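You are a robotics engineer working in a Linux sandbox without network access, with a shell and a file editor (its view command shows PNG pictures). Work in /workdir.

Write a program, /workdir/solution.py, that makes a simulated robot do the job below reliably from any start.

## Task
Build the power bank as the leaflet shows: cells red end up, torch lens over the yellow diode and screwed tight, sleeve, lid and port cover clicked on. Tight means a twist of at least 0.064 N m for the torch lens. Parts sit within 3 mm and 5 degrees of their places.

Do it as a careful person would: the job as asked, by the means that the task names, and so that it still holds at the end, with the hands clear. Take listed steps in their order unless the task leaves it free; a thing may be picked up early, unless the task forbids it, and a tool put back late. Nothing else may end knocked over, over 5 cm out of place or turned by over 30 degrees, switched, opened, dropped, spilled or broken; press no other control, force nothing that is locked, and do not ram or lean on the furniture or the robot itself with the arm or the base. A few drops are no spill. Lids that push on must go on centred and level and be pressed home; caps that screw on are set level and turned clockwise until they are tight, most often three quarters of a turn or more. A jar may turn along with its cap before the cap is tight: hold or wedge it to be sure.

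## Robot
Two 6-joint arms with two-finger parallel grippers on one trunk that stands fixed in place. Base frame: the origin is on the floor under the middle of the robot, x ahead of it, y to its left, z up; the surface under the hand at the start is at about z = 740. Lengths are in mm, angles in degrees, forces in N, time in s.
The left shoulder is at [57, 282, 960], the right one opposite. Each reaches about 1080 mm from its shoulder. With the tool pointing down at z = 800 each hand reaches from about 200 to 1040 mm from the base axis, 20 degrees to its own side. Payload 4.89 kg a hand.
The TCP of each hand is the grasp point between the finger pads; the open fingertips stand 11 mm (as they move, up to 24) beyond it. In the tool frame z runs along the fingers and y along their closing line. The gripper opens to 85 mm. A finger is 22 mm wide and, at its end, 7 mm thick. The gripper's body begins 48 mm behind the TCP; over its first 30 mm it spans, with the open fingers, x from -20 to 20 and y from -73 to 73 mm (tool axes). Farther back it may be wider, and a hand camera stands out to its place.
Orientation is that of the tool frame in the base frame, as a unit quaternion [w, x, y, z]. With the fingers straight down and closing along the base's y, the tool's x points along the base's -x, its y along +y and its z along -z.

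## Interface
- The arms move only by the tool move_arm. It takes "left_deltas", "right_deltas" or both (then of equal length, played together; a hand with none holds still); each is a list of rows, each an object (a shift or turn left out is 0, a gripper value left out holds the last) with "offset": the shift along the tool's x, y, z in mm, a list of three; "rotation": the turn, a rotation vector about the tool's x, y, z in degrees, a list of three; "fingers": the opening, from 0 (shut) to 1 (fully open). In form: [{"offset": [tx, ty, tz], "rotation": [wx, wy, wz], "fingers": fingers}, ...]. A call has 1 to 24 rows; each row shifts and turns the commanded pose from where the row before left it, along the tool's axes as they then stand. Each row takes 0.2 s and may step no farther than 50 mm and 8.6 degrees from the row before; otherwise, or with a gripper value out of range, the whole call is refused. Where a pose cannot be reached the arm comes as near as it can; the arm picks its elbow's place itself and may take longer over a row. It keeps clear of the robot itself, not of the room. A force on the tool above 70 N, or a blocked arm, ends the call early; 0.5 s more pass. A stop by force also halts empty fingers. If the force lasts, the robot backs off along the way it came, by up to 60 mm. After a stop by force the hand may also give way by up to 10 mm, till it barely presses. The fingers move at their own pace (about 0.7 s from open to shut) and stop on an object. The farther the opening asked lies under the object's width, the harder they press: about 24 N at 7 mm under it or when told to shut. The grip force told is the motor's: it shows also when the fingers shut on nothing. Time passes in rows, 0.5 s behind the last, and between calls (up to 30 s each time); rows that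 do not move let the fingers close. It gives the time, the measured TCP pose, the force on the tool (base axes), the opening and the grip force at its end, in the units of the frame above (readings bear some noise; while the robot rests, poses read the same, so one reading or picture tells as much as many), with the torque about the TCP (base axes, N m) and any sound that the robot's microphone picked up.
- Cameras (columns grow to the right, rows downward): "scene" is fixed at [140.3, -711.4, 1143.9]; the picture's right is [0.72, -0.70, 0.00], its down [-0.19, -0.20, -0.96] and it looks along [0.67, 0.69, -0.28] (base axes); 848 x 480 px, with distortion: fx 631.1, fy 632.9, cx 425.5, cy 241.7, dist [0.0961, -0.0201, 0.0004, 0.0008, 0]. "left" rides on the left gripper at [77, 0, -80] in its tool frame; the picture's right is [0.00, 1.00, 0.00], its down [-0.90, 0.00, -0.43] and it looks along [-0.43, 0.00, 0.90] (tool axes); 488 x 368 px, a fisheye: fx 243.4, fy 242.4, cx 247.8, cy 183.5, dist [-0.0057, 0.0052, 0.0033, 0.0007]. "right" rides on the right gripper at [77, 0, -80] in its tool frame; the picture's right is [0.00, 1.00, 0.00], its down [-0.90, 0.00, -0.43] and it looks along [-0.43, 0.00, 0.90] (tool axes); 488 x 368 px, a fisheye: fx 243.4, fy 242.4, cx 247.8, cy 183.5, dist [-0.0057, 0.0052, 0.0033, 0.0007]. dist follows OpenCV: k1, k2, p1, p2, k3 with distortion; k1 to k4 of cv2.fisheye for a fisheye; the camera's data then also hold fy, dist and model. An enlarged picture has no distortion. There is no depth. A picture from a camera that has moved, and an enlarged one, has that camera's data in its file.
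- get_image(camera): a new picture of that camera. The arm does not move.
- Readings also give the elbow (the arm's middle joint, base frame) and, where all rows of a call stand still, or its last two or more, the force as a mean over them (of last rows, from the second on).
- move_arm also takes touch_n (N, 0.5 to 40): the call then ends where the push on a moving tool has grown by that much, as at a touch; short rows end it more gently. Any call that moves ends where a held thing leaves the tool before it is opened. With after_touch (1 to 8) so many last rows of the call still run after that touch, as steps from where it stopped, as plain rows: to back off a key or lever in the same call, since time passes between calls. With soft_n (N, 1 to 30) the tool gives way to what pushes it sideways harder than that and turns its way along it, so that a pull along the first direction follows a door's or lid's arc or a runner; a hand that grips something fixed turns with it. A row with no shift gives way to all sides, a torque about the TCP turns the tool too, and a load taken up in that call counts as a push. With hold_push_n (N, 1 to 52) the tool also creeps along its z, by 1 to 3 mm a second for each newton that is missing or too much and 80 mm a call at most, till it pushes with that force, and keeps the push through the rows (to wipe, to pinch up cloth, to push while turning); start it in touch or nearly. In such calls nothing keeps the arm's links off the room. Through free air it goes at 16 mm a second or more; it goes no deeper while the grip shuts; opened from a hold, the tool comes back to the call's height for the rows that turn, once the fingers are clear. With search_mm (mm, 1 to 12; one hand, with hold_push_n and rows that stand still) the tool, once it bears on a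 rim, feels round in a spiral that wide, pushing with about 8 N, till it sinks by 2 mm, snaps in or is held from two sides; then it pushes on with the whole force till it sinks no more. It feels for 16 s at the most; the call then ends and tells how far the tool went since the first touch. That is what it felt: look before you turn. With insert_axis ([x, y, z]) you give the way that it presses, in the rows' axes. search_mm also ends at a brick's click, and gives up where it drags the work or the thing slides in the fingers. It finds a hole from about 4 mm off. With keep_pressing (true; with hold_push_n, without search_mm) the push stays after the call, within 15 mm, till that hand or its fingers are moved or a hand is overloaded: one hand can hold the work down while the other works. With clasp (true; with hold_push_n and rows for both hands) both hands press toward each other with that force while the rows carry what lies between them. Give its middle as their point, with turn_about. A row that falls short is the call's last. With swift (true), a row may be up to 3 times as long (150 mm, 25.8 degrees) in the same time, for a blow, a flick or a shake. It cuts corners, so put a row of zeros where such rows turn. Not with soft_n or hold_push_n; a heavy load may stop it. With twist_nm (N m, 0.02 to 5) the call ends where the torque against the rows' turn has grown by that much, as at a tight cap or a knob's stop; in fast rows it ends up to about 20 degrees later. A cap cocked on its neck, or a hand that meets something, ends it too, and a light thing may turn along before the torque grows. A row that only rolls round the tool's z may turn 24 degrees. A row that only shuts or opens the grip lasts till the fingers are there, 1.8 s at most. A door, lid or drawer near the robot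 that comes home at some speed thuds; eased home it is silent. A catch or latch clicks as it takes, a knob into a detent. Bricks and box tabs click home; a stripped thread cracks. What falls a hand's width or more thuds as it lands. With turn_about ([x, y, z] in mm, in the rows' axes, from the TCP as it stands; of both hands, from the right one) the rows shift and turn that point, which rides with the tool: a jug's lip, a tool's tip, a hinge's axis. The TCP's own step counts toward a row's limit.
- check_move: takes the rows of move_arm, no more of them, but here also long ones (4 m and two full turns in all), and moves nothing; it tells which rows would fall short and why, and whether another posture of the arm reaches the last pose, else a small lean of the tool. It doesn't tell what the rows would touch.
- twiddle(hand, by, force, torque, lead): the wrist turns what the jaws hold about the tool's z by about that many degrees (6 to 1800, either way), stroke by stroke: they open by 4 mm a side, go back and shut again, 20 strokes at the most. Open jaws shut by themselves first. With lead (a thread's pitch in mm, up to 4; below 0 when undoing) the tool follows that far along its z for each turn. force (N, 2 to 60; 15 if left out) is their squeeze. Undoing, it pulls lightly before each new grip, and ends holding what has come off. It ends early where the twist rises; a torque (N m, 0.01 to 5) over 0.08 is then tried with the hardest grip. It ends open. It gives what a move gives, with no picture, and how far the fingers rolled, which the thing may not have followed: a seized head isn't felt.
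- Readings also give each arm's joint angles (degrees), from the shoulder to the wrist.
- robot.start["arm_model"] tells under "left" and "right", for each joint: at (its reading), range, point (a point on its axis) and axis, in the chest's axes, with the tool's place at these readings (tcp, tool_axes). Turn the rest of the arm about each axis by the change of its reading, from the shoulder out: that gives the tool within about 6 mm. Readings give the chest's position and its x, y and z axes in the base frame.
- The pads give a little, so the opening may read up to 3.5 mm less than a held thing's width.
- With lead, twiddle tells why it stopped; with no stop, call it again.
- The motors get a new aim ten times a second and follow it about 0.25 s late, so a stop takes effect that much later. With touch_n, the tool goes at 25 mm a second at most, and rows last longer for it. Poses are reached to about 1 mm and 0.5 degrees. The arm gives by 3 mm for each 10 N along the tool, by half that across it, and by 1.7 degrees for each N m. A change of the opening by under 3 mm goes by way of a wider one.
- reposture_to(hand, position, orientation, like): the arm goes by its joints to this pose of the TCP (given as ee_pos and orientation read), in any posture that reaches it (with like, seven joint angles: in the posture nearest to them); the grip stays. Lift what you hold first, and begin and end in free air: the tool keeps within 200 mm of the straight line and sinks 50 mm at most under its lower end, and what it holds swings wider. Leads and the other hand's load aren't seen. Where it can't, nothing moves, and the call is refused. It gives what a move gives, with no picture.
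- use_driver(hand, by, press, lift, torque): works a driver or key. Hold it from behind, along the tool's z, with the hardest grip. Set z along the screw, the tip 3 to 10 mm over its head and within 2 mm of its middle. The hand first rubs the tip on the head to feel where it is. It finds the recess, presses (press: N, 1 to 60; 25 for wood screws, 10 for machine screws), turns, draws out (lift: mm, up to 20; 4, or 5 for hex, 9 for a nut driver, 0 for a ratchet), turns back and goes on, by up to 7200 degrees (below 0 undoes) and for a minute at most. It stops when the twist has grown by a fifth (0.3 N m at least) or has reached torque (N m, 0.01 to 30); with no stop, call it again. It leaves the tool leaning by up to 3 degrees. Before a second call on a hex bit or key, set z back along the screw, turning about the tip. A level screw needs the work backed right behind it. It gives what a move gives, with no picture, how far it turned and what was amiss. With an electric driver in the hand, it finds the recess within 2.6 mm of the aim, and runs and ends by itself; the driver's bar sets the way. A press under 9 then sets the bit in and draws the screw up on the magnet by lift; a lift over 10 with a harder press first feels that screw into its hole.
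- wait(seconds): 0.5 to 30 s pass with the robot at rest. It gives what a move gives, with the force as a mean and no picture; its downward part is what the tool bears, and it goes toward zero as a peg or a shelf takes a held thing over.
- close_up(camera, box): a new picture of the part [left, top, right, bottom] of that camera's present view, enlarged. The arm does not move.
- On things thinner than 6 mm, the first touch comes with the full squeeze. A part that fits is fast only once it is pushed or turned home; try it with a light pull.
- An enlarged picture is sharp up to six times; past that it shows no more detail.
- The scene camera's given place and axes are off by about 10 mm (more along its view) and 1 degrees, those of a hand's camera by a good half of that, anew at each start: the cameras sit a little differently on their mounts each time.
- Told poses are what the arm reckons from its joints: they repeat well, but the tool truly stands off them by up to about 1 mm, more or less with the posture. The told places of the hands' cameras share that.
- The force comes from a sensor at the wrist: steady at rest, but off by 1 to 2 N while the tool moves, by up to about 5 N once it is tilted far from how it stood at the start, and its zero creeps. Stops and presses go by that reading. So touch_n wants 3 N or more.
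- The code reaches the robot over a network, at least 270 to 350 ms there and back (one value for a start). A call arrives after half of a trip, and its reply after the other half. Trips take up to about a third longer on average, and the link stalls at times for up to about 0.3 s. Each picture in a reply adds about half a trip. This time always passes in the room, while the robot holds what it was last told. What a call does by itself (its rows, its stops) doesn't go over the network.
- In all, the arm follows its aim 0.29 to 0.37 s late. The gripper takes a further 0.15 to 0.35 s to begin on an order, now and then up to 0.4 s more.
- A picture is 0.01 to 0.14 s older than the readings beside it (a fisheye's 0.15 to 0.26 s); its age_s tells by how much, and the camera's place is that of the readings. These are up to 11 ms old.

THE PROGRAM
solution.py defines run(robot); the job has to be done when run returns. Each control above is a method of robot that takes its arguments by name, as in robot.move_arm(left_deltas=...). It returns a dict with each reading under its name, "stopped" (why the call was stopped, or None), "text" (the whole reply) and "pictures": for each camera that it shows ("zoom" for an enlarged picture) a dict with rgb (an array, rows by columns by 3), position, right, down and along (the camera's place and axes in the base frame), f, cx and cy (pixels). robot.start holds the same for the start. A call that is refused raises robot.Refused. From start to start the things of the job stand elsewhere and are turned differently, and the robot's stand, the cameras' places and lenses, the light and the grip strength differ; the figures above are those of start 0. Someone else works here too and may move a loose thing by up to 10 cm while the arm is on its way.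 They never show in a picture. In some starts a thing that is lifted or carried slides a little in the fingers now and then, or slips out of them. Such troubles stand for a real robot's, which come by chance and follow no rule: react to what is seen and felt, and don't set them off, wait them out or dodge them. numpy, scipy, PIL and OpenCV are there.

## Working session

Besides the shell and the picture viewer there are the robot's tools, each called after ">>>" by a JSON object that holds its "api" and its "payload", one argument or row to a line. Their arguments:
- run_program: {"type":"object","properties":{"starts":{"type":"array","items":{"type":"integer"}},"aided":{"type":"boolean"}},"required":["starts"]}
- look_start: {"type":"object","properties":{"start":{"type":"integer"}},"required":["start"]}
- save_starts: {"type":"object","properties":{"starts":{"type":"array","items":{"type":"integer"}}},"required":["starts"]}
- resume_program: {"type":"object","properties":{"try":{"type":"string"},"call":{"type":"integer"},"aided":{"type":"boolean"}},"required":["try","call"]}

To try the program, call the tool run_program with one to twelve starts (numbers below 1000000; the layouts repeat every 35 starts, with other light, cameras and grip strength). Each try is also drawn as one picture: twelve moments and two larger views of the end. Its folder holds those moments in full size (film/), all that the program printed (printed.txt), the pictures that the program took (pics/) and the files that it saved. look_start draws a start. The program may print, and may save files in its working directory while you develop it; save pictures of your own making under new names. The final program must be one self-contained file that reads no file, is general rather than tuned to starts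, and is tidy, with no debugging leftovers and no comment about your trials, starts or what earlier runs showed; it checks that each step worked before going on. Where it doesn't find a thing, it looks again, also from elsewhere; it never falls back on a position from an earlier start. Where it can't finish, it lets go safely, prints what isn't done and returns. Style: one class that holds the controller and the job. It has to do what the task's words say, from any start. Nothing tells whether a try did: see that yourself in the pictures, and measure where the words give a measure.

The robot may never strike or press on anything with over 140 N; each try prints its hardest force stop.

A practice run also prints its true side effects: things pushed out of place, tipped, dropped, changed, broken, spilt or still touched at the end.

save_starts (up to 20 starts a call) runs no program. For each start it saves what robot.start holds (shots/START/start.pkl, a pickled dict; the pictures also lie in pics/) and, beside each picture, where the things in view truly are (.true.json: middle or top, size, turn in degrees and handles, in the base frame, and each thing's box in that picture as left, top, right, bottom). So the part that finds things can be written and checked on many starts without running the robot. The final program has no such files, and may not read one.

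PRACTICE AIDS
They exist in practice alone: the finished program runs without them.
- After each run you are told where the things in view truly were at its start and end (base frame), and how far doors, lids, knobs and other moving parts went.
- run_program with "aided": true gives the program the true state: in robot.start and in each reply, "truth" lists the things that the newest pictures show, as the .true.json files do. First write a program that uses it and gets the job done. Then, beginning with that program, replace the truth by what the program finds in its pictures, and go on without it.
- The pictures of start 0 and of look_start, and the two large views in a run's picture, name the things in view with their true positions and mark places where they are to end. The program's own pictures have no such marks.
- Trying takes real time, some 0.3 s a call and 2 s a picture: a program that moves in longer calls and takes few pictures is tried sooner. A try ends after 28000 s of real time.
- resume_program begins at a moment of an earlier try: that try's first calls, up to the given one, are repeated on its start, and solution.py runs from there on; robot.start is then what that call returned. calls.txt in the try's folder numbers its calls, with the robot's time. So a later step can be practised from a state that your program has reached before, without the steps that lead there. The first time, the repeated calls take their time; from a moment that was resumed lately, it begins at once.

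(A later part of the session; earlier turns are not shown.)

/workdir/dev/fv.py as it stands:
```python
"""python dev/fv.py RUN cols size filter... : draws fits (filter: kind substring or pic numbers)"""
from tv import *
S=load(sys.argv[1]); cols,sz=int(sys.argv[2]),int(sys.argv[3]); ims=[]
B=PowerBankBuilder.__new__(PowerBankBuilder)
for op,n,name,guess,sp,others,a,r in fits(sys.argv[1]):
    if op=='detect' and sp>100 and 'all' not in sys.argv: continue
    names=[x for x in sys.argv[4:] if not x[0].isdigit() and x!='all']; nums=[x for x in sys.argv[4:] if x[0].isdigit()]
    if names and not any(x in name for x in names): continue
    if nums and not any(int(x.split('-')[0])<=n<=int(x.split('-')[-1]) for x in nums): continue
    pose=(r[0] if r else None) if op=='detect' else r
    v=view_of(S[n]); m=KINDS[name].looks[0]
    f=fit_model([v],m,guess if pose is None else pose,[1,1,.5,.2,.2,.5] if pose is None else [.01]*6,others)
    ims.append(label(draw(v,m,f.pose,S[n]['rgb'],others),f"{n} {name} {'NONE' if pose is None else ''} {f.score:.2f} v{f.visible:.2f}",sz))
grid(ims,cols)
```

>>> {"api": "resume_program", "payload": {
  "try": "025_start0",
  "call": 264,
  "aided": true
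}}

```text
start 0: the program ran to its end; ended at 1396 s after 279 calls; force stops 0; side effects: none; picture: runs/027_start0/film.png
truly, at the start (base frame, mm): minus plate middle [760.0, -200.0, 757.0], turned -90.0 degrees; deep cell holder middle [755.0, -356.0, 763.0], turned -87.0 degrees; battery cell middle [745.0, 255.0, 780.0], turned -90.0 degrees; battery cell middle [745.0, 213.0, 780.0], turned -43.0 degrees; battery cell middle [745.0, 171.0, 780.0], turned 4.0 degrees; battery cell middle [745.0, 129.0, 780.0], turned 51.0 degrees; battery cell middle [745.0, 87.0, 780.0], turned 98.0 degrees; battery cell middle [805.0, 255.0, 780.0], turned 145.0 degrees; battery cell middle [805.0, 213.0, 780.0], turned -168.0 degrees; battery cell middle [805.0, 171.0, 780.0], turned -121.0 degrees; battery cell middle [805.0, 129.0, 780.0], turned -74.0 degrees; battery cell middle [805.0, 87.0, 780.0], turned -27.0 degrees; shallow cell holder middle [634.0, -77.0, 750.0], turned 63.0 degrees; plus plate middle [842.0, -340.0, 757.0], turned -90.0 degrees; circuit board middle [925.0, -200.0, 760.0], turned -90.0 degrees; case sleeve middle [915.0, 240.0, 785.0], turned -90.0 degrees
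truly, at the end (base frame, mm): deep cell holder middle [865.0, -45.0, 769.0], turned 89.0 degrees; battery cell middle [854.0, -46.0, 786.0], turned -11.0 degrees; battery cell middle [854.0, -3.0, 786.0], turned -22.0 degrees; battery cell middle [875.0, -67.0, 786.0], turned 30.0 degrees; battery cell middle [876.0, -24.0, 786.0], turned 75.0 degrees; battery cell middle [854.0, -67.0, 786.0], turned 118.0 degrees; battery cell middle [854.0, -24.0, 786.0], turned -139.0 degrees; battery cell middle [875.0, -89.0, 786.0], turned -157.0 degrees; battery cell middle [875.0, -46.0, 786.0], turned -112.0 degrees; battery cell middle [876.0, -3.0, 786.0], turned -62.0 degrees; shallow cell holder middle [865.0, -45.0, 819.0], turned 90.0 degrees; plus plate middle [864.0, -45.0, 822.0], turned -90.0 degrees; circuit board middle [864.0, -45.0, 826.0], turned -90.0 degrees; case sleeve middle [865.0, -45.0, 795.0], turned -90.0 degrees; top lid middle [865.0, -45.0, 836.0], turned -90.0 degrees; torch lens middle [865.0, -83.0, 847.0], turned -76.0 degrees
Trying again: the sleeve did not go in.
Trying again: the lid lies badly in the fingers.
Trying again: the port cover was not seen in the fingers.
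Trying again: the port cover was not seen in the fingers.
Trying again: the port cover was not seen in the fingers.
Trying again: the port cover was not seen in the fingers.
Trying again: the port cover was not seen in the fingers.
Trying again: the port cover was not seen in the fingers.
Trying again: the port cover was not seen in the fingers.
Trying again: the port cover was not seen in the fingers.
Stopped: the port cover could not be fitted. Not done: port cover.
calls 543 pics 65 real s 987 cpu 11
```

```bash
cd /workdir; cut -c1-200 runs/027_start0/log.txt | sed -n '/STEP 12/,/STEP 16/p' | head -190
```

```text
    ===== STEP 12 shallow holder at call 275 real 28
    attempt at call 275
    plan shallow holder [634.38 -77.21 740.63] yaw 62.5 tilt 0.0 0.0s right cost 22.8 grasp [ 0.   0.  24.7] tilt 0 open 62 rolls 43 74
276 t607/31 l sight_stack>travel>travel n20 at [459.8, 399.6, 1020.1] F [0.1, -0.7, -0.2] Tz 0.0 w 85.1  
277 t613/35 r sight_stack>travel n19 at [863.5, -45.7, 893.8] F [-1.6, -0.5, -0.1] Tz -0.03 w 84.8  
278 pic#3 right sight_stack>look
    measure cell pack [864.42 -45.53 753.66] yaw -89.9 tilt 0.0 d [-0.25  1.06 -0.34] [ 0.    0.03 -0.44] sc 1.00 
279 t617/38 r pick>travel n11 at [634.8, -77.4, 848.1] F [-0.8, -0.2, 0.6] Tz -0.03 w 62.1  
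280 pic#4 right pick>look
    detect shallow holder ['[634.21 -76.79 740.6 ] yaw 62.5 tilt 0.0 sc 1.00'] | mid [634.2 -76.8 746.4] true [634.0, -77.0, 750.0] 63.0 0
281 t623/43 r pick>lower n21 at [634.6, -77.2, 764.0] F [-0.5, 0.6, -0.2] Tz -0.03 w 62.1  
282 t626/45 r pick>grip n1 at [634.8, -77.3, 764.0] F [-1.0, -0.8, -0.3] Tz -0.02 w 45.4  
283 t629/50 r travel n13 at [864.2, -46.2, 858.4] F [-1.5, 0.3, 0.1] Tz -0.03 w 45.4  
284 pic#5 right insert>measure_hold>look
    measure shallow holder [864.28 -45.75 834.56] yaw 89.8 tilt 0.6 d [0.45 0.06 0.86] [-0.08 -0.43 -0.07] sc 0.99 | mid [864.2 -45.8 840.3] true [864.0, -46.0, 844.0] 90.0 0
285 t632/54 r insert n5 at [864.2, -46.0, 846.1] F [-1.1, 0.2, -0.6] Tz -0.02 w 45.4  
286 t635/59 r insert>lower n9 at [864.8, -45.9, 834.0] F [-0.8, 0.0, 0.9] Tz -0.03 w 45.4 TOUCH 
287 t637/61 r let_go n4 at [864.8, -45.9, 863.8] F [-1.0, 0.2, -1.0] Tz -0.05 w 57.9  
288 t640/63 r confirm>travel n6 at [864.9, -46.0, 898.9] F [-0.6, 0.2, -0.2] Tz -0.04 w 85.1  
289 pic#6 right confirm>look
    measure shallow holder [864.61 -45.45 809.87] yaw 90.2 tilt 0.6 d [ 0.09 -0.19  0.37] [-0.11 -0.55  0.18] sc 1.00 | mid [864.6 -45.5 815.6] true [864.0, -46.0, 819.0] 90.0 0
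    ===== STEP 13 plus plate at call 289 real 65
    attempt at call 289
    plan plus plate [ 842.16 -339.99  757.08] yaw 90.0 tilt 0.0 0.0s right cost 20.6 grasp [ 0.    0.   19.68] tilt 0 open 58.8 rolls 94 74
    measure shallow holder [864.61 -45.53 810.03] yaw -89.8 tilt 0.3 d [-0.    0.19  0.53] [0.03 0.32 0.19] sc 1.00 | mid [864.6 -45.6 815.8] true [864.0, -46.0, 819.0] 90.0 0
290 t644/68 r pick>travel n13 at [841.8, -340.6, 850.1] F [-1.0, 0.7, 0.0] Tz -0.02 w 59.2  
291 pic#7 right pick>look
    detect plus plate ['[ 842.73 -339.68  756.79] yaw 90.0 tilt 0.0 sc 1.00'] | mid [ 842.7 -339.7  757.8] true [842.0, -340.0, 757.0] -90.0 0
292 t650/72 r pick>lower n16 at [842.6, -339.9, 777.0] F [-0.4, 0.6, -0.1] Tz -0.03 w 59.2  
293 t652/76 r pick>grip n1 at [842.6, -339.9, 777.0] F [-0.7, 0.5, 0.5] Tz -0.04 w 42.9  
294 t656/82 r travel n15 at [863.8, -44.9, 862.8] F [-0.6, -0.3, -0.1] Tz -0.04 w 42.9  
295 pic#8 right insert>measure_hold>look
    measure plus plate [863.87 -45.17 842.77] yaw 90.4 tilt 0.3 d [-0.18 -0.04 -0.35] [-0.1  -0.04  0.03] sc 1.00 | mid [863.9 -45.2 843.8] true [864.0, -45.0, 843.0] -90.0 0
296 t659/86 r insert n5 at [864.3, -45.5, 852.0] F [-0.3, -0.1, 0.1] Tz -0.02 w 42.9  
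297 t661/90 r insert>lower n7 at [864.5, -45.0, 842.5] F [-1.6, 0.1, 0.3] Tz -0.04 w 42.9 TOUCH 
298 t664/93 r let_go n4 at [864.4, -44.9, 872.0] F [-0.3, 0.3, -1.0] Tz -0.05 w 55.0  
299 t667/95 r confirm>travel n6 at [864.3, -45.2, 907.3] F [-0.5, 0.0, -1.2] Tz -0.05 w 85.1  
300 pic#9 right confirm>look
    measure plus plate [864.65 -44.85 821.5 ] yaw 90.3 tilt 0.2 d [ 0.68 -0.05  0.5 ] [-0.17  0.02  0.09] sc 1.00 | mid [864.6 -44.8 822.5] true [864.0, -45.0, 822.0] -90.0 0
    ===== STEP 14 circuit board at call 300 real 96
    attempt at call 300
    plan circuit board [ 925.93 -200.18  755.7 ] yaw -89.8 tilt 0.0 0.1s right cost 21.8 grasp [ 0.   0.  20.7] tilt 0 open 52 rolls 85 74
    measure plus plate [864.64 -44.77 821.33] yaw -89.7 tilt 0.0 d [-0.76  0.04  0.33] [0.01 0.03 0.09] sc 1.00 | mid [864.6 -44.8 822.3] true [864.0, -45.0, 822.0] -90.0 0
301 t671/99 r pick>travel n10 at [926.1, -200.8, 851.1] F [-0.9, 0.2, -0.6] Tz -0.03 w 51.8  
302 pic#10 right pick>look
    detect circuit board ['[ 925.27 -199.55  756.  ] yaw -90.0 tilt 0.0 sc 0.91'] | mid [ 925.3 -199.5  756.8] true [925.0, -200.0, 760.0] -90.0 0
303 t676/103 r pick>lower n16 at [925.1, -199.2, 777.4] F [-1.1, 0.1, -0.2] Tz -0.04 w 51.8  
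304 t679/107 r pick>grip n1 at [925.1, -199.1, 777.6] F [-0.8, 0.6, 0.5] Tz -0.02 w 35.8  
305 t682/111 r travel n12 at [865.2, -44.1, 866.1] F [-1.5, -0.6, -0.3] Tz -0.04 w 35.8  
306 pic#11 right insert>measure_hold>look
    measure circuit board [865.22 -44.32 844.09] yaw -90.1 tilt 0.6 d [ 0.22  0.02 -1.31] [ 0.18  0.55 -0.13] sc 0.91 | mid [865.2 -44.3 844.9] true [865.0, -45.0, 848.0] -90.0 0
307 t685/114 r insert n5 at [865.0, -44.2, 852.8] F [-0.9, 0.4, -0.5] Tz -0.02 w 35.8  
308 t687/118 r insert>lower n6 at [865.0, -44.1, 845.7] F [-0.8, -0.1, 0.5] Tz -0.01 w 35.8 TOUCH 
309 t689/123 r let_go n4 at [864.7, -44.2, 876.0] F [-1.0, 0.3, -1.3] Tz -0.05 w 48.0  
310 t692/124 r confirm>travel n6 at [864.8, -44.1, 910.8] F [-1.1, 0.4, -1.0] Tz -0.04 w 85.1  
311 pic#12 right confirm>look
    measure circuit board [865.24 -44.8  822.71] yaw -89.9 tilt 0.4 d [ 0.04  0.6  -0.29] [ 0.37  0.18 -0.26] sc 0.92 | mid [865.2 -44.8 823.5] true [865.0, -45.0, 826.0] -90.0 0
    ===== STEP 15 sleeve at call 311 real 125
    attempt at call 311
    plan sleeve [914.87 239.19 747.91] yaw 90.0 tilt 0.0 0.1s left cost 28.7 grasp [-2.86  0.   75.92] tilt 8 open 68 rolls -89 -70
312 t698/128 r sight_stack>travel>travel n18 at [460.2, -399.5, 1020.4] F [-0.2, 0.2, -1.0] Tz -0.04 w 85.1  
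313 t703/131 l sight_stack>travel n20 at [858.1, -40.0, 894.8] F [-0.2, -0.6, 0.6] Tz 0.01 w 85.1  
314 pic#13 left sight_stack>look
    measure circuit board [864.38 -46.05 822.07] yaw -89.9 tilt 0.1 d [ 1.28 -0.27 -0.93] [-0.06 -0.02 -0.23] sc 0.90 | mid [864.4 -46.1 822.9] true [865.0, -45.0, 826.0] -90.0 0
315 t707/135 l pick>travel n13 at [914.5, 241.6, 852.6] F [0.3, -0.7, 0.5] Tz -0.01 w 67.8  
316 pic#14 left pick>look
    detect sleeve ['[914.69 239.06 748.43] yaw 90.0 tilt 0.0 sc 1.00'] | mid [914.7 239.1 785.4] true [915.0, 240.0, 785.0] -90.0 0
317 t710/138 l pick>lower n7 at [914.7, 241.4, 824.4] F [0.3, -0.7, 0.4] Tz -0.02 w 67.8  
318 t713/142 l pick>grip n1 at [914.7, 241.4, 824.5] F [0.1, -0.6, 0.7] Tz 0.0 w 51.5  
319 t717/148 l travel n15 at [852.1, -39.5, 918.7] F [-0.1, -0.6, -0.4] Tz -0.01 w 51.5  
320 pic#15 left insert>measure_hold>look
    measure sleeve [852.12 -41.3  842.6 ] yaw -90.1 tilt 0.3 d [-1.22  0.23 -0.18] [-0.1   0.18 -0.05] sc 0.88 | mid [852.3 -41.3 879.6] true [853.0, -41.0, 879.0] -90.0 0
321 t720/151 l insert n5 at [858.2, -42.1, 905.5] F [-0.2, -0.6, -0.3] Tz 0.01 w 51.5  
322 t722/156 l insert>lower n24 at [859.6, -42.9, 898.9] F [0.2, -0.9, 1.4] Tz -0.03 w 51.5 TOUCH 
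323 t724/163 l insert>lower n3 at [859.7, -42.8, 898.7] F [-0.5, -1.0, 5.0] Tz -0.03 w 51.5  
324 t726/170 l insert>lower>ease n6 at [859.7, -42.5, 900.4] F [-0.2, -0.4, -0.5] Tz -0.02 w 51.5  
325 t728/174 l insert>lower n24 at [859.7, -42.4, 898.8] F [-0.5, -0.2, 1.0] Tz -0.02 w 51.5 TOUCH 
326 t730/181 l insert>lower n3 at [859.8, -42.3, 898.6] F [-0.1, -0.4, 5.4] Tz -0.04 w 51.5  
327 t732/187 l insert>lower>ease n6 at [859.4, -41.5, 900.5] F [0.2, -0.7, -0.4] Tz -0.02 w 51.5  
328 t734/191 l insert>lower n24 at [859.5, -43.3, 899.0] F [0.0, -0.8, 1.1] Tz -0.03 w 51.5 TOUCH 
329 t735/198 l insert>lower n3 at [859.1, -42.4, 898.7] F [-0.7, -0.8, 3.3] Tz -0.03 w 51.5  
330 t737/204 l insert>lower>ease n6 at [859.4, -42.7, 900.8] F [0.2, -1.0, -0.4] Tz -0.02 w 51.5  
331 t739/208 l insert>lower n24 at [860.2, -41.3, 898.7] F [0.1, -0.9, 1.2] Tz -0.03 w 51.5 TOUCH 
332 t741/215 l insert>lower n3 at [860.1, -41.8, 898.6] F [0.5, 0.6, 4.3] Tz 0.0 w 51.5  
333 t743/221 l insert>lower>ease n6 at [859.7, -41.6, 900.6] F [0.1, -0.1, -0.6] Tz -0.03 w 51.5  
334 t745/225 l insert>lower n24 at [859.1, -43.3, 899.0] F [0.4, -0.9, 0.7] Tz -0.03 w 51.5 TOUCH 
335 t747/232 l insert>lower n3 at [859.5, -43.4, 898.9] F [-0.4, -0.2, 2.9] Tz -0.02 w 51.5  
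336 t749/238 l insert>lower>ease n6 at [859.1, -43.1, 900.4] F [0.2, -0.6, -0.4] Tz -0.02 w 51.5  
337 t750/241 l insert>lower n24 at [860.4, -40.6, 898.8] F [0.0, -0.9, 0.3] Tz -0.01 w 51.5 TOUCH 
338 t752/249 l insert>lower n3 at [860.0, -40.7, 898.8] F [0.4, -1.0, 4.3] Tz -0.02 w 51.5  
339 t754/256 l insert>lower>ease n6 at [860.1, -40.6, 900.6] F [0.1, -0.3, -0.5] Tz -0.02 w 51.5  
340 t756/259 l insert>lower n24 at [859.8, -41.6, 898.8] F [0.2, -0.7, 1.0] Tz -0.03 w 51.5 TOUCH 
341 t758/267 l insert>lower n3 at [859.9, -41.5, 898.7] F [-0.6, -0.3, 3.9] Tz -0.02 w 51.5  
342 t760/274 l insert>lower>ease n6 at [859.8, -41.5, 900.5] F [0.1, -0.5, -0.3] Tz -0.02 w 51.5  
343 t762/278 l insert>lower n24 at [858.6, -44.4, 898.9] F [-0.1, -0.4, 0.8] Tz -0.03 w 51.5 TOUCH 
344 t763/286 l insert>lower n3 at [858.4, -44.0, 898.8] F [-0.3, -0.3, 3.8] Tz -0.02 w 51.5  
345 t766/292 l insert>lower>ease n6 at [858.7, -43.9, 900.8] F [0.1, -0.5, -0.7] Tz -0.02 w 51.5  
346 t767/296 l insert>lower n24 at [859.2, -42.7, 899.0] F [0.4, -1.0, 1.5] Tz -0.02 w 51.5 TOUCH 
347 t769/303 l insert>lower n3 at [858.8, -42.9, 898.8] F [0.5, -0.9, 4.3] Tz 0.0 w 51.5  
348 t771/310 l insert>lower>ease n6 at [859.3, -43.0, 900.4] F [0.0, -0.7, -0.1] Tz -0.02 w 51.5  
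    TROUBLE the sleeve did not go in
349 t775/314 l put_aside>travel n14 at [563.4, 215.1, 906.1] F [0.8, -0.6, -0.4] Tz -0.01 w 51.5  
350 pic#16 left put_aside>measure_hold>look
    measure sleeve [565.88 213.37 829.7 ] yaw -30.1 tilt 0.6 d [ 0.77 -0.99 -0.31] [-0.43 -0.31 -0.  ] sc 0.87 | mid [565.6 213.6 866.7] true [566.0, 214.0, 867.0] -30.0 0
351 t780/320 l put_aside>lower n17 at [562.9, 215.2, 826.7] F [0.5, -0.3, 0.1] Tz -0.01 w 51.5  
352 t783/323 l put_aside>lower n11 at [562.9, 215.3, 816.7] F [-0.1, -0.2, 0.8] Tz -0.01 w 51.5 TOUCH 
353 t786/325 l put_aside>let_go n4 at [562.5, 215.6, 846.3] F [0.4, -0.4, 0.0] Tz -0.02 w 65.9  
    attempt at call 353
    plan sleeve [564.85 214.22 740.  ] yaw -30.0 tilt 0.0 0.0s right cost 23.8 grasp [ 0.    0.   74.59] tilt 0 open 68 rolls 108 74
354 t789/327 l sight_stack>travel>travel n12 at [458.8, 399.4, 1020.7] F [0.2, -0.6, 0.7] Tz -0.01 w 65.9  
355 t794/330 r sight_stack>travel n18 at [863.9, -45.2, 892.1] F [-1.0, 0.2, -0.7] Tz -0.02 w 85.1  
356 pic#17 right sight_stack>look
    measure circuit board [864.79 -45.03 822.71] yaw -89.9 tilt 0.1 d [-1.02  0.41 -0.29] [ 0.04  0.07 -0.03] sc 0.92 | mid [864.8 -45.  823.5] true [864.0, -45.0, 826.0] -90.0 0
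357 t799/335 r pick>travel n15 at [563.9, 214.7, 848.0] F [-0.5, 0.2, -0.1] Tz -0.04 w 67.8  
358 pic#18 right pick>look
    detect sleeve ['[565.83 215.28 740.78] yaw -30.1 tilt 0.0 sc 1.00'] | mid [565.8 215.3 777.8] true [565.0, 215.0, 777.0] -30.0 0
359 t803/338 r pick>lower n9 at [566.3, 215.6, 816.4] F [-0.6, 0.2, -0.1] Tz -0.02 w 67.8  
360 t805/341 r pick>grip n1 at [565.6, 214.9, 816.5] F [-1.6, -1.2, 2.5] Tz -0.04 w 51.5  
361 t810/345 r travel n17 at [865.2, -45.5, 915.0] F [-1.2, 0.4, -1.7] Tz -0.02 w 51.5  
362 pic#19 right insert>measure_hold>look
    measure sleeve [864.96 -44.78 839.27] yaw 90.3 tilt 0.1 d [ 0.29  0.02 -1.15] [-0.05  0.27 -0.02] sc 0.91 | mid [865.  -44.8 876.3] true [865.0, -45.0, 875.0] -90.0 0
363 t812/349 r insert n5 at [864.7, -45.1, 903.9] F [-1.2, 0.2, -1.2] Tz -0.03 w 51.5  
364 t818/358 r insert>lower n24 at [864.9, -45.5, 841.8] F [-0.6, 0.1, -0.3] Tz -0.02 w 51.5  
365 t820/364 r insert>lower n4 at [865.0, -45.3, 834.6] F [-0.4, 0.3, -1.6] Tz -0.03 w 51.5 TOUCH {'heard': 'snap'}
366 t822/373 r click_home>ease n4 at [865.0, -45.3, 834.6] F [-0.8, -0.1, -3.0] Tz -0.04 w 51.5  
367 t824/382 r click_home>ease n5 at [865.1, -45.2, 836.3] F [-0.3, 0.5, -7.6] Tz -0.04 w 51.5  
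368 t826/390 r click_home n4 at [865.3, -45.2, 834.6] F [-0.8, 0.2, -2.8] Tz -0.05 w 51.5  
369 t828/395 r let_go n4 at [865.0, -45.9, 865.3] F [-1.1, 0.4, -0.9] Tz -0.06 w 64.6  
370 t831/397 r confirm>travel n6 at [864.9, -45.3, 900.2] F [-0.9, -0.1, -0.8] Tz -0.04 w 84.8  
371 pic#20 right confirm>look
    measure sleeve [865.1  -44.81 759.08] yaw 90.3 tilt 0.0 d [ 0.22 -0.32  1.08] [-0.    0.01  0.18] sc 1.00 | mid [865.1 -44.8 796.1] true [865.0, -45.0, 795.0] -90.0 0
    ===== STEP 16 lid at call 371 real 398
```

```bash
cd /workdir; cut -c1-200 runs/027_start0/log.txt | sed -n '/STEP 16/,$p' | head -125; python dev/fv.py 27 4 400 21-42
```

```text
    ===== STEP 16 lid at call 371 real 398
    attempt at call 371
    plan lid [914.54  99.35 748.79] yaw -89.8 tilt 0.0 0.2s left cost 29.8 grasp [-2.86  0.   28.42] tilt 8 open 68 rolls -80 -70
372 t836/402 r sight_stack>travel>travel n18 at [459.6, -399.8, 1018.9] F [-0.2, 0.5, 0.0] Tz -0.04 w 84.8  
373 t842/406 l sight_stack>travel n20 at [854.5, -37.5, 915.0] F [0.1, -0.7, 0.3] Tz -0.02 w 84.8  
374 pic#21 left sight_stack>look
    measure sleeve [864.75 -45.45 758.5 ] yaw -89.7 tilt 0.1 d [ 0.42 -0.03  0.5 ] [0.05 0.03 0.2 ] sc 1.00 | mid [864.7 -45.5 795.5] true [865.0, -45.0, 795.0] -90.0 0
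375 t846/410 l pick>travel n10 at [915.4, 103.7, 847.8] F [0.0, -0.6, 0.7] Tz 0.0 w 67.8  
376 pic#22 left pick>look
    detect lid ['[914.68  99.14 748.57] yaw -90.0 tilt 0.0 sc 1.00'] | mid [914.7  99.1 755.6] true [915.0, 100.0, 758.0] -90.0 0
377 t851/414 l pick>lower n16 at [915.6, 103.4, 776.5] F [0.2, -0.7, 0.6] Tz -0.01 w 67.8  
378 t854/419 l pick>grip n1 at [915.2, 103.4, 777.0] F [0.5, -0.4, 0.6] Tz -0.04 w 51.5  
379 t857/423 l travel n11 at [862.1, -40.9, 873.5] F [0.4, -0.3, 0.1] Tz -0.01 w 51.5  
380 pic#23 left insert>measure_hold>look
    measure lid [862.55 -45.7  845.53] yaw -90.0 tilt 0.4 d [2.   0.4  0.45] [ 0.2  -0.39 -0.23] sc 0.89 | mid [862.5 -45.7 852.5] true [863.0, -44.0, 855.0] -90.0 1
    TROUBLE the lid lies badly in the fingers
381 t862/429 l put_aside>travel n14 at [560.6, 216.6, 857.4] F [0.4, -0.7, 0.3] Tz 0.0 w 51.5  
382 pic#24 left put_aside>measure_hold>look
    measure lid [564.96 214.11 829.24] yaw -29.9 tilt 0.2 d [ 0.33 -0.28 -0.17] [ 0.1  -0.09  0.07] sc 0.77 | mid [564.9 214.1 836.2] true [565.0, 215.0, 839.0] -30.0 0
383 t867/436 l put_aside>lower n17 at [560.4, 217.6, 778.4] F [0.5, -0.2, 0.1] Tz 0.01 w 51.5  
384 t870/439 l put_aside>lower n11 at [560.2, 217.6, 768.5] F [0.7, -0.6, 0.6] Tz -0.01 w 51.5 TOUCH 
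385 t872/441 l put_aside>let_go n4 at [559.7, 217.6, 798.2] F [0.7, -0.5, 0.0] Tz -0.01 w 65.6  
    attempt at call 385
    plan lid [564.85 214.22 740.  ] yaw -30.0 tilt 0.0 0.1s right cost 24.3 grasp [ 0.    0.   27.09] tilt 0 open 68 rolls 108 74
386 t876/444 l sight_stack>travel>travel n14 at [459.4, 400.5, 1020.6] F [0.7, -0.7, 0.3] Tz 0.0 w 65.6  
387 t881/448 r sight_stack>travel n18 at [864.3, -44.9, 914.4] F [-1.5, -0.9, -0.5] Tz -0.04 w 84.8  
388 pic#25 right sight_stack>look
    measure sleeve [865.32 -44.87 759.  ] yaw -89.7 tilt 0.0 d [-0.57  0.57  1.  ] [-0.01 -0.02 -0.01] sc 1.00 | mid [865.3 -44.9 796. ] true [865.0, -45.0, 795.0] -90.0 0
389 t886/453 r pick>travel n16 at [564.6, 215.0, 846.3] F [-0.6, -0.1, -1.4] Tz -0.02 w 67.8  
390 pic#26 right pick>look
    detect lid ['[564.47 216.61 740.36] yaw -29.9 tilt 0.0 sc 0.96'] | mid [564.5 216.6 747.4] true [564.0, 216.0, 750.0] -30.0 0
391 t891/459 r pick>lower n17 at [564.8, 216.7, 768.3] F [-0.7, -0.2, 0.0] Tz -0.04 w 67.8  
392 t894/461 r pick>grip n1 at [564.8, 216.6, 768.3] F [-0.4, -0.1, -0.4] Tz -0.03 w 51.5  
393 t898/466 r travel n17 at [865.9, -44.6, 874.4] F [-1.2, -0.8, -0.7] Tz -0.03 w 51.5  
394 pic#27 right insert>measure_hold>look
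    measure lid [865.77 -44.47 846.7 ] yaw -89.6 tilt 0.2 d [-0.21 -0.13 -0.62] [0.2  0.12 0.23] sc 0.94 | mid [865.7 -44.5 853.7] true [866.0, -45.0, 856.0] -90.0 0
395 t901/470 r insert n5 at [865.9, -44.4, 863.8] F [-0.7, -0.1, -0.8] Tz -0.03 w 51.5  
396 t903/474 r insert>lower n7 at [865.8, -44.4, 858.6] F [-0.8, 0.3, -0.8] Tz -0.04 w 51.5 TOUCH 
397 t905/478 r click_home n4 at [865.8, -44.5, 857.5] F [-1.2, -0.2, -0.7] Tz -0.04 w 51.5  
398 t907/483 r click_home n4 at [865.8, -44.3, 855.9] F [0.3, -0.2, -0.5] Tz -0.04 w 51.5  
399 t909/487 r click_home n4 at [865.7, -44.3, 855.6] F [-0.8, 0.7, 1.9] Tz -0.04 w 51.5  
400 t911/492 r click_home n4 at [865.7, -44.2, 855.5] F [-1.2, 0.6, 4.1] Tz -0.04 w 51.5  
401 t912/497 r click_home n4 at [865.8, -44.2, 855.4] F [-1.3, -0.3, 6.9] Tz -0.03 w 51.5  
402 t914/501 r click_home n4 at [865.9, -44.2, 855.4] F [-1.5, -0.1, 8.5] Tz -0.03 w 51.5  
403 t916/506 r click_home n4 at [866.1, -44.0, 855.0] F [-2.2, -0.4, 11.4] Tz -0.05 w 51.5  
404 t918/511 r click_home n4 at [865.9, -44.3, 855.0] F [-0.8, 0.2, 12.9] Tz -0.03 w 51.5  
405 t920/516 r click_home n4 at [865.8, -44.2, 854.1] F [-3.2, -0.7, 14.6] Tz -0.06 w 51.5  {'heard': 'snap'}
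406 t922/523 r click_home>ease n8 at [865.8, -44.1, 854.3] F [-1.2, -0.6, -0.2] Tz -0.06 w 51.5  
407 t925/528 r click_home>ease n5 at [865.5, -44.1, 855.8] F [-2.0, 0.3, -8.2] Tz -0.05 w 51.5  
408 t926/532 r click_home n4 at [865.9, -44.3, 854.0] F [-1.8, -0.5, -2.0] Tz -0.05 w 51.5  
409 t929/536 r let_go n4 at [865.4, -44.8, 884.7] F [-1.1, 0.2, -1.0] Tz -0.05 w 64.6  
410 t931/538 r confirm>travel n6 at [865.5, -45.0, 919.6] F [-1.2, 0.1, -1.4] Tz -0.04 w 85.1  
411 pic#28 right confirm>look
    measure lid [865.74 -44.64 826.86] yaw -89.7 tilt 0.4 d [-0.23  0.42 -0.64] [ 0.4  -0.02  0.01] sc 0.98 | mid [865.7 -44.6 833.9] true [865.0, -45.0, 836.0] -90.0 0
    ===== STEP 17 torch lens at call 411 real 539
    attempt at call 411
    plan torch lens [ 925.19 -299.95  748.  ] yaw -0.0 tilt 0.0 0.0s right cost 20.6 grasp [ 0.    0.   26.93] tilt 0 open 41 rolls 1 1
412 t936/542 r sight_stack>travel n14 at [865.6, -83.1, 928.3] F [-1.2, 0.4, -1.6] Tz -0.03 w 85.1  
413 pic#29 right sight_stack>look
    measure lid [865.47 -44.45 827.24] yaw -89.7 tilt 0.1 d [-0.42  0.15 -0.26] [-0.07 -0.06 -0.01] sc 1.00 | mid [865.5 -44.4 834.2] true [865.0, -45.0, 836.0] -90.0 0
414 t940/546 r pick>travel n11 at [925.6, -299.7, 851.9] F [-1.6, 0.1, -0.5] Tz -0.04 w 41.6  
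415 pic#30 right pick>look
    detect torch lens ['[ 925.66 -299.6   748.03] yaw -0.0 tilt 0.0 sc 1.00'] 
416 t946/551 r pick>lower n17 at [925.5, -299.4, 775.2] F [-0.7, -0.6, 0.3] Tz -0.02 w 41.6  
417 t948/553 r pick>grip n1 at [925.5, -299.4, 775.2] F [-0.7, -0.5, -0.2] Tz -0.03 w 25.0  
418 t952/558 r travel n13 at [865.5, -82.2, 889.1] F [-1.0, -0.3, -1.0] Tz -0.03 w 25.0  
419 pic#31 right insert>measure_hold>look
    measure torch lens [865.3  -82.33 862.29] yaw 15.1 tilt 1.4 d [-0.29 -0.12  0.12] [-0.23 -1.22 -0.  ] sc 0.92 
420 t954/561 r insert n5 at [866.7, -81.7, 878.8] F [-1.4, 0.6, -0.6] Tz -0.01 w 25.0  
421 t956/565 r insert>lower n8 at [866.4, -82.3, 870.4] F [-0.7, -0.5, -0.4] Tz -0.03 w 25.0 TOUCH 
422 t988/613 r screw_on n0 at [866.6, -82.1, 869.1] F [-0.6, -0.3, -0.5] Tz -0.03 w 38.1  {'fingers rolled': 500.0, 'strokes': 4}
423 t1028/674 r screw_on n0 at [865.6, -82.3, 868.5] F [-0.5, -0.3, -0.4] Tz -0.04 w 38.1  {'fingers rolled': 500.0, 'strokes': 4}
424 t1052/707 r screw_on n0 at [865.6, -82.4, 868.7] F [-1.6, -0.6, -1.3] Tz -0.05 w 37.8 the twist at the wrist rose to the torque asked for {'fingers rolled': 70.0, 'strokes': 3}
425 t1056/710 r screw_on n14 at [865.5, -82.5, 868.7] F [-1.6, 0.0, -1.0] Tz -0.03 w 37.8  
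426 t1058/712 r screw_on>grip n1 at [865.6, -82.6, 868.7] F [-1.1, 0.1, -0.8] Tz -0.04 w 25.0  
427 t1060/717 r screw_on n6 at [865.5, -82.5, 868.7] F [-1.1, -0.4, -0.7] Tz -0.01 w 25.0  
428 t1063/723 r screw_on n6 at [865.3, -82.5, 868.8] F [-2.0, -0.1, -0.7] Tz 0.05 w 24.3  
429 t1065/728 r screw_on n6 at [865.3, -82.5, 868.8] F [-0.9, -0.2, -0.9] Tz 0.05 w 24.3  
430 t1067/734 r screw_on n6 at [865.3, -82.5, 868.8] F [-1.2, 0.0, -0.4] Tz 0.08 w 24.3  
431 t1069/740 r screw_on n6 at [865.3, -82.5, 868.8] F [-0.9, -0.5, -1.6] Tz 0.07 w 25.0  
432 t1072/746 r screw_on n6 at [865.3, -82.5, 868.8] F [-1.0, -0.6, -1.0] Tz 0.07 w 25.0  
433 t1074/751 r screw_on n6 at [865.4, -82.5, 868.8] F [-1.2, -0.3, -0.6] Tz 0.13 w 25.0  
434 t1076/757 r screw_on n6 at [865.4, -82.5, 868.7] F [-0.9, -1.2, -0.9] Tz 0.11 w 25.0  
435 t1078/760 r let_go n4 at [865.6, -82.5, 898.2] F [-0.8, -1.1, -1.1] Tz -0.04 w 37.1  
436 t1082/762 r confirm>travel n6 at [865.5, -82.6, 933.2] F [-1.3, 0.1, -1.0] Tz -0.04 w 84.8  
437 pic#32 right confirm>look
    measure torch lens [864.62 -83.42 842.24] yaw 15.3 tilt 0.0 d [-1.24 -0.66  0.74] [ 0.02 -0.02  0.  ] sc 1.00 
    ===== STEP 18 port cover at call 437 real 763
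    attempt at call 437
    plan port cover [ 942.11 -369.97  747.98] yaw 16.3 tilt 0.0 0.0s right cost 22.2 grasp [ 0.   0.  28.5] tilt 0 open 28 rolls 22 -18
438 t1086/766 r sight_stack>travel n12 at [860.2, -19.8, 930.3] F [-1.6, -0.8, -0.1] Tz -0.04 w 84.8  
439 pic#33 right sight_stack>look
    measure lid [865.01 -44.61 827.28] yaw -90.4 tilt 0.1 d [ 0.16 -0.46 -0.22] [ 0.    0.06 -0.62] sc 1.00 | mid [865.  -44.6 834.3] true [865.0, -45.0, 836.0] -90.0 0
440 t1092/771 r pick>travel n15 at [943.6, -370.2, 854.1] F [-1.5, 0.6, -0.6] Tz -0.02 w 28.2  
441 pic#34 right pick>look
    detect port cover ['[ 941.29 -369.7   748.02] yaw 16.2 tilt 0.0 sc 1.00'] 
442 t1097/775 r pick>lower n17 at [942.2, -369.2, 777.3] F [-0.9, -0.1, 0.2] Tz -0.03 w 28.2  
443 t1098/777 r pick>grip n1 at [942.3, -369.2, 777.8] F [-1.9, -0.5, 0.6] Tz -0.03 w 12.2  
444 t1103/782 r travel n17 at [865.2, -18.6, 883.1] F [-1.8, -0.4, -0.6] Tz -0.04 w 12.2  
445 pic#35 right insert>measure_hold>look
    measure port cover None  
    TROUBLE the port cover was not seen in the fingers
446 t1108/788 r put_aside>travel n15 at [564.7, -306.1, 859.0] F [-1.2, 0.5, -0.2] Tz -0.03 w 12.2  
447 pic#36 right put_aside>measure_hold>look
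    measure port cover None  
448 t1112/793 r put_aside>lower n17 at [565.0, -306.0, 778.5] F [-0.7, -0.6, -0.4] Tz -0.03 w 12.2  
449 t1115/796 r put_aside>lower n11 at [565.3, -306.0, 769.6] F [-0.5, -0.6, -0.6] Tz -0.05 w 12.2 TOUCH 
450 t1118/798 r put_aside>let_go n4 at [564.4, -305.5, 799.7] F [-0.7, -0.6, -1.2] Tz -0.06 w 25.9  
    attempt at call 450
    plan port cover [ 564.77 -305.78  740.  ] yaw -0.0 tilt 0.0 0.0s right cost 19.3 grasp [ 0.   0.  28.5] tilt 0 open 28 rolls 2 -18
451 t1123/802 r sight_stack>travel n18 at [859.7, -19.3, 930.5] F [-0.7, -0.7, 0.0] Tz -0.04 w 85.1  
452 pic#37 right sight_stack>look
    measure lid [865.07 -44.73 827.22] yaw -90.3 tilt 0.1 d [ 0.11  0.06 -0.28] [-0.07  0.06  0.05] sc 1.00 | mid [865.1 -44.7 834.2] true [865.0, -45.0, 836.0] -90.0 0
453 t1129/807 r pick>travel n16 at [564.7, -306.3, 853.9] F [-0.7, -0.3, 0.1] Tz -0.05 w 27.5  
454 pic#38 right pick>look
    detect port cover ['[ 564.36 -306.18  740.02] yaw -0.2 tilt 0.0 sc 1.00'] 
455 t1135/811 r pick>lower n21 at [564.2, -306.0, 768.3] F [-1.0, 0.2, -0.4] Tz -0.04 w 27.5  
456 t1137/813 r pick>grip n1 at [564.2, -306.2, 768.2] F [-1.1, 0.3, -0.5] Tz -0.02 w 12.2  
457 t1141/818 r travel n18 at [864.1, -17.9, 881.0] F [-1.6, -0.2, -0.5] Tz -0.05 w 12.2  
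458 pic#39 right insert>measure_hold>look
    measure port cover None  
    TROUBLE the port cover was not seen in the fingers
459 t1146/823 r put_aside>travel n15 at [564.8, -306.0, 858.1] F [-1.1, 0.1, -0.7] Tz -0.04 w 12.2  
460 pic#40 right put_aside>measure_hold>look
    measure port cover None  
```

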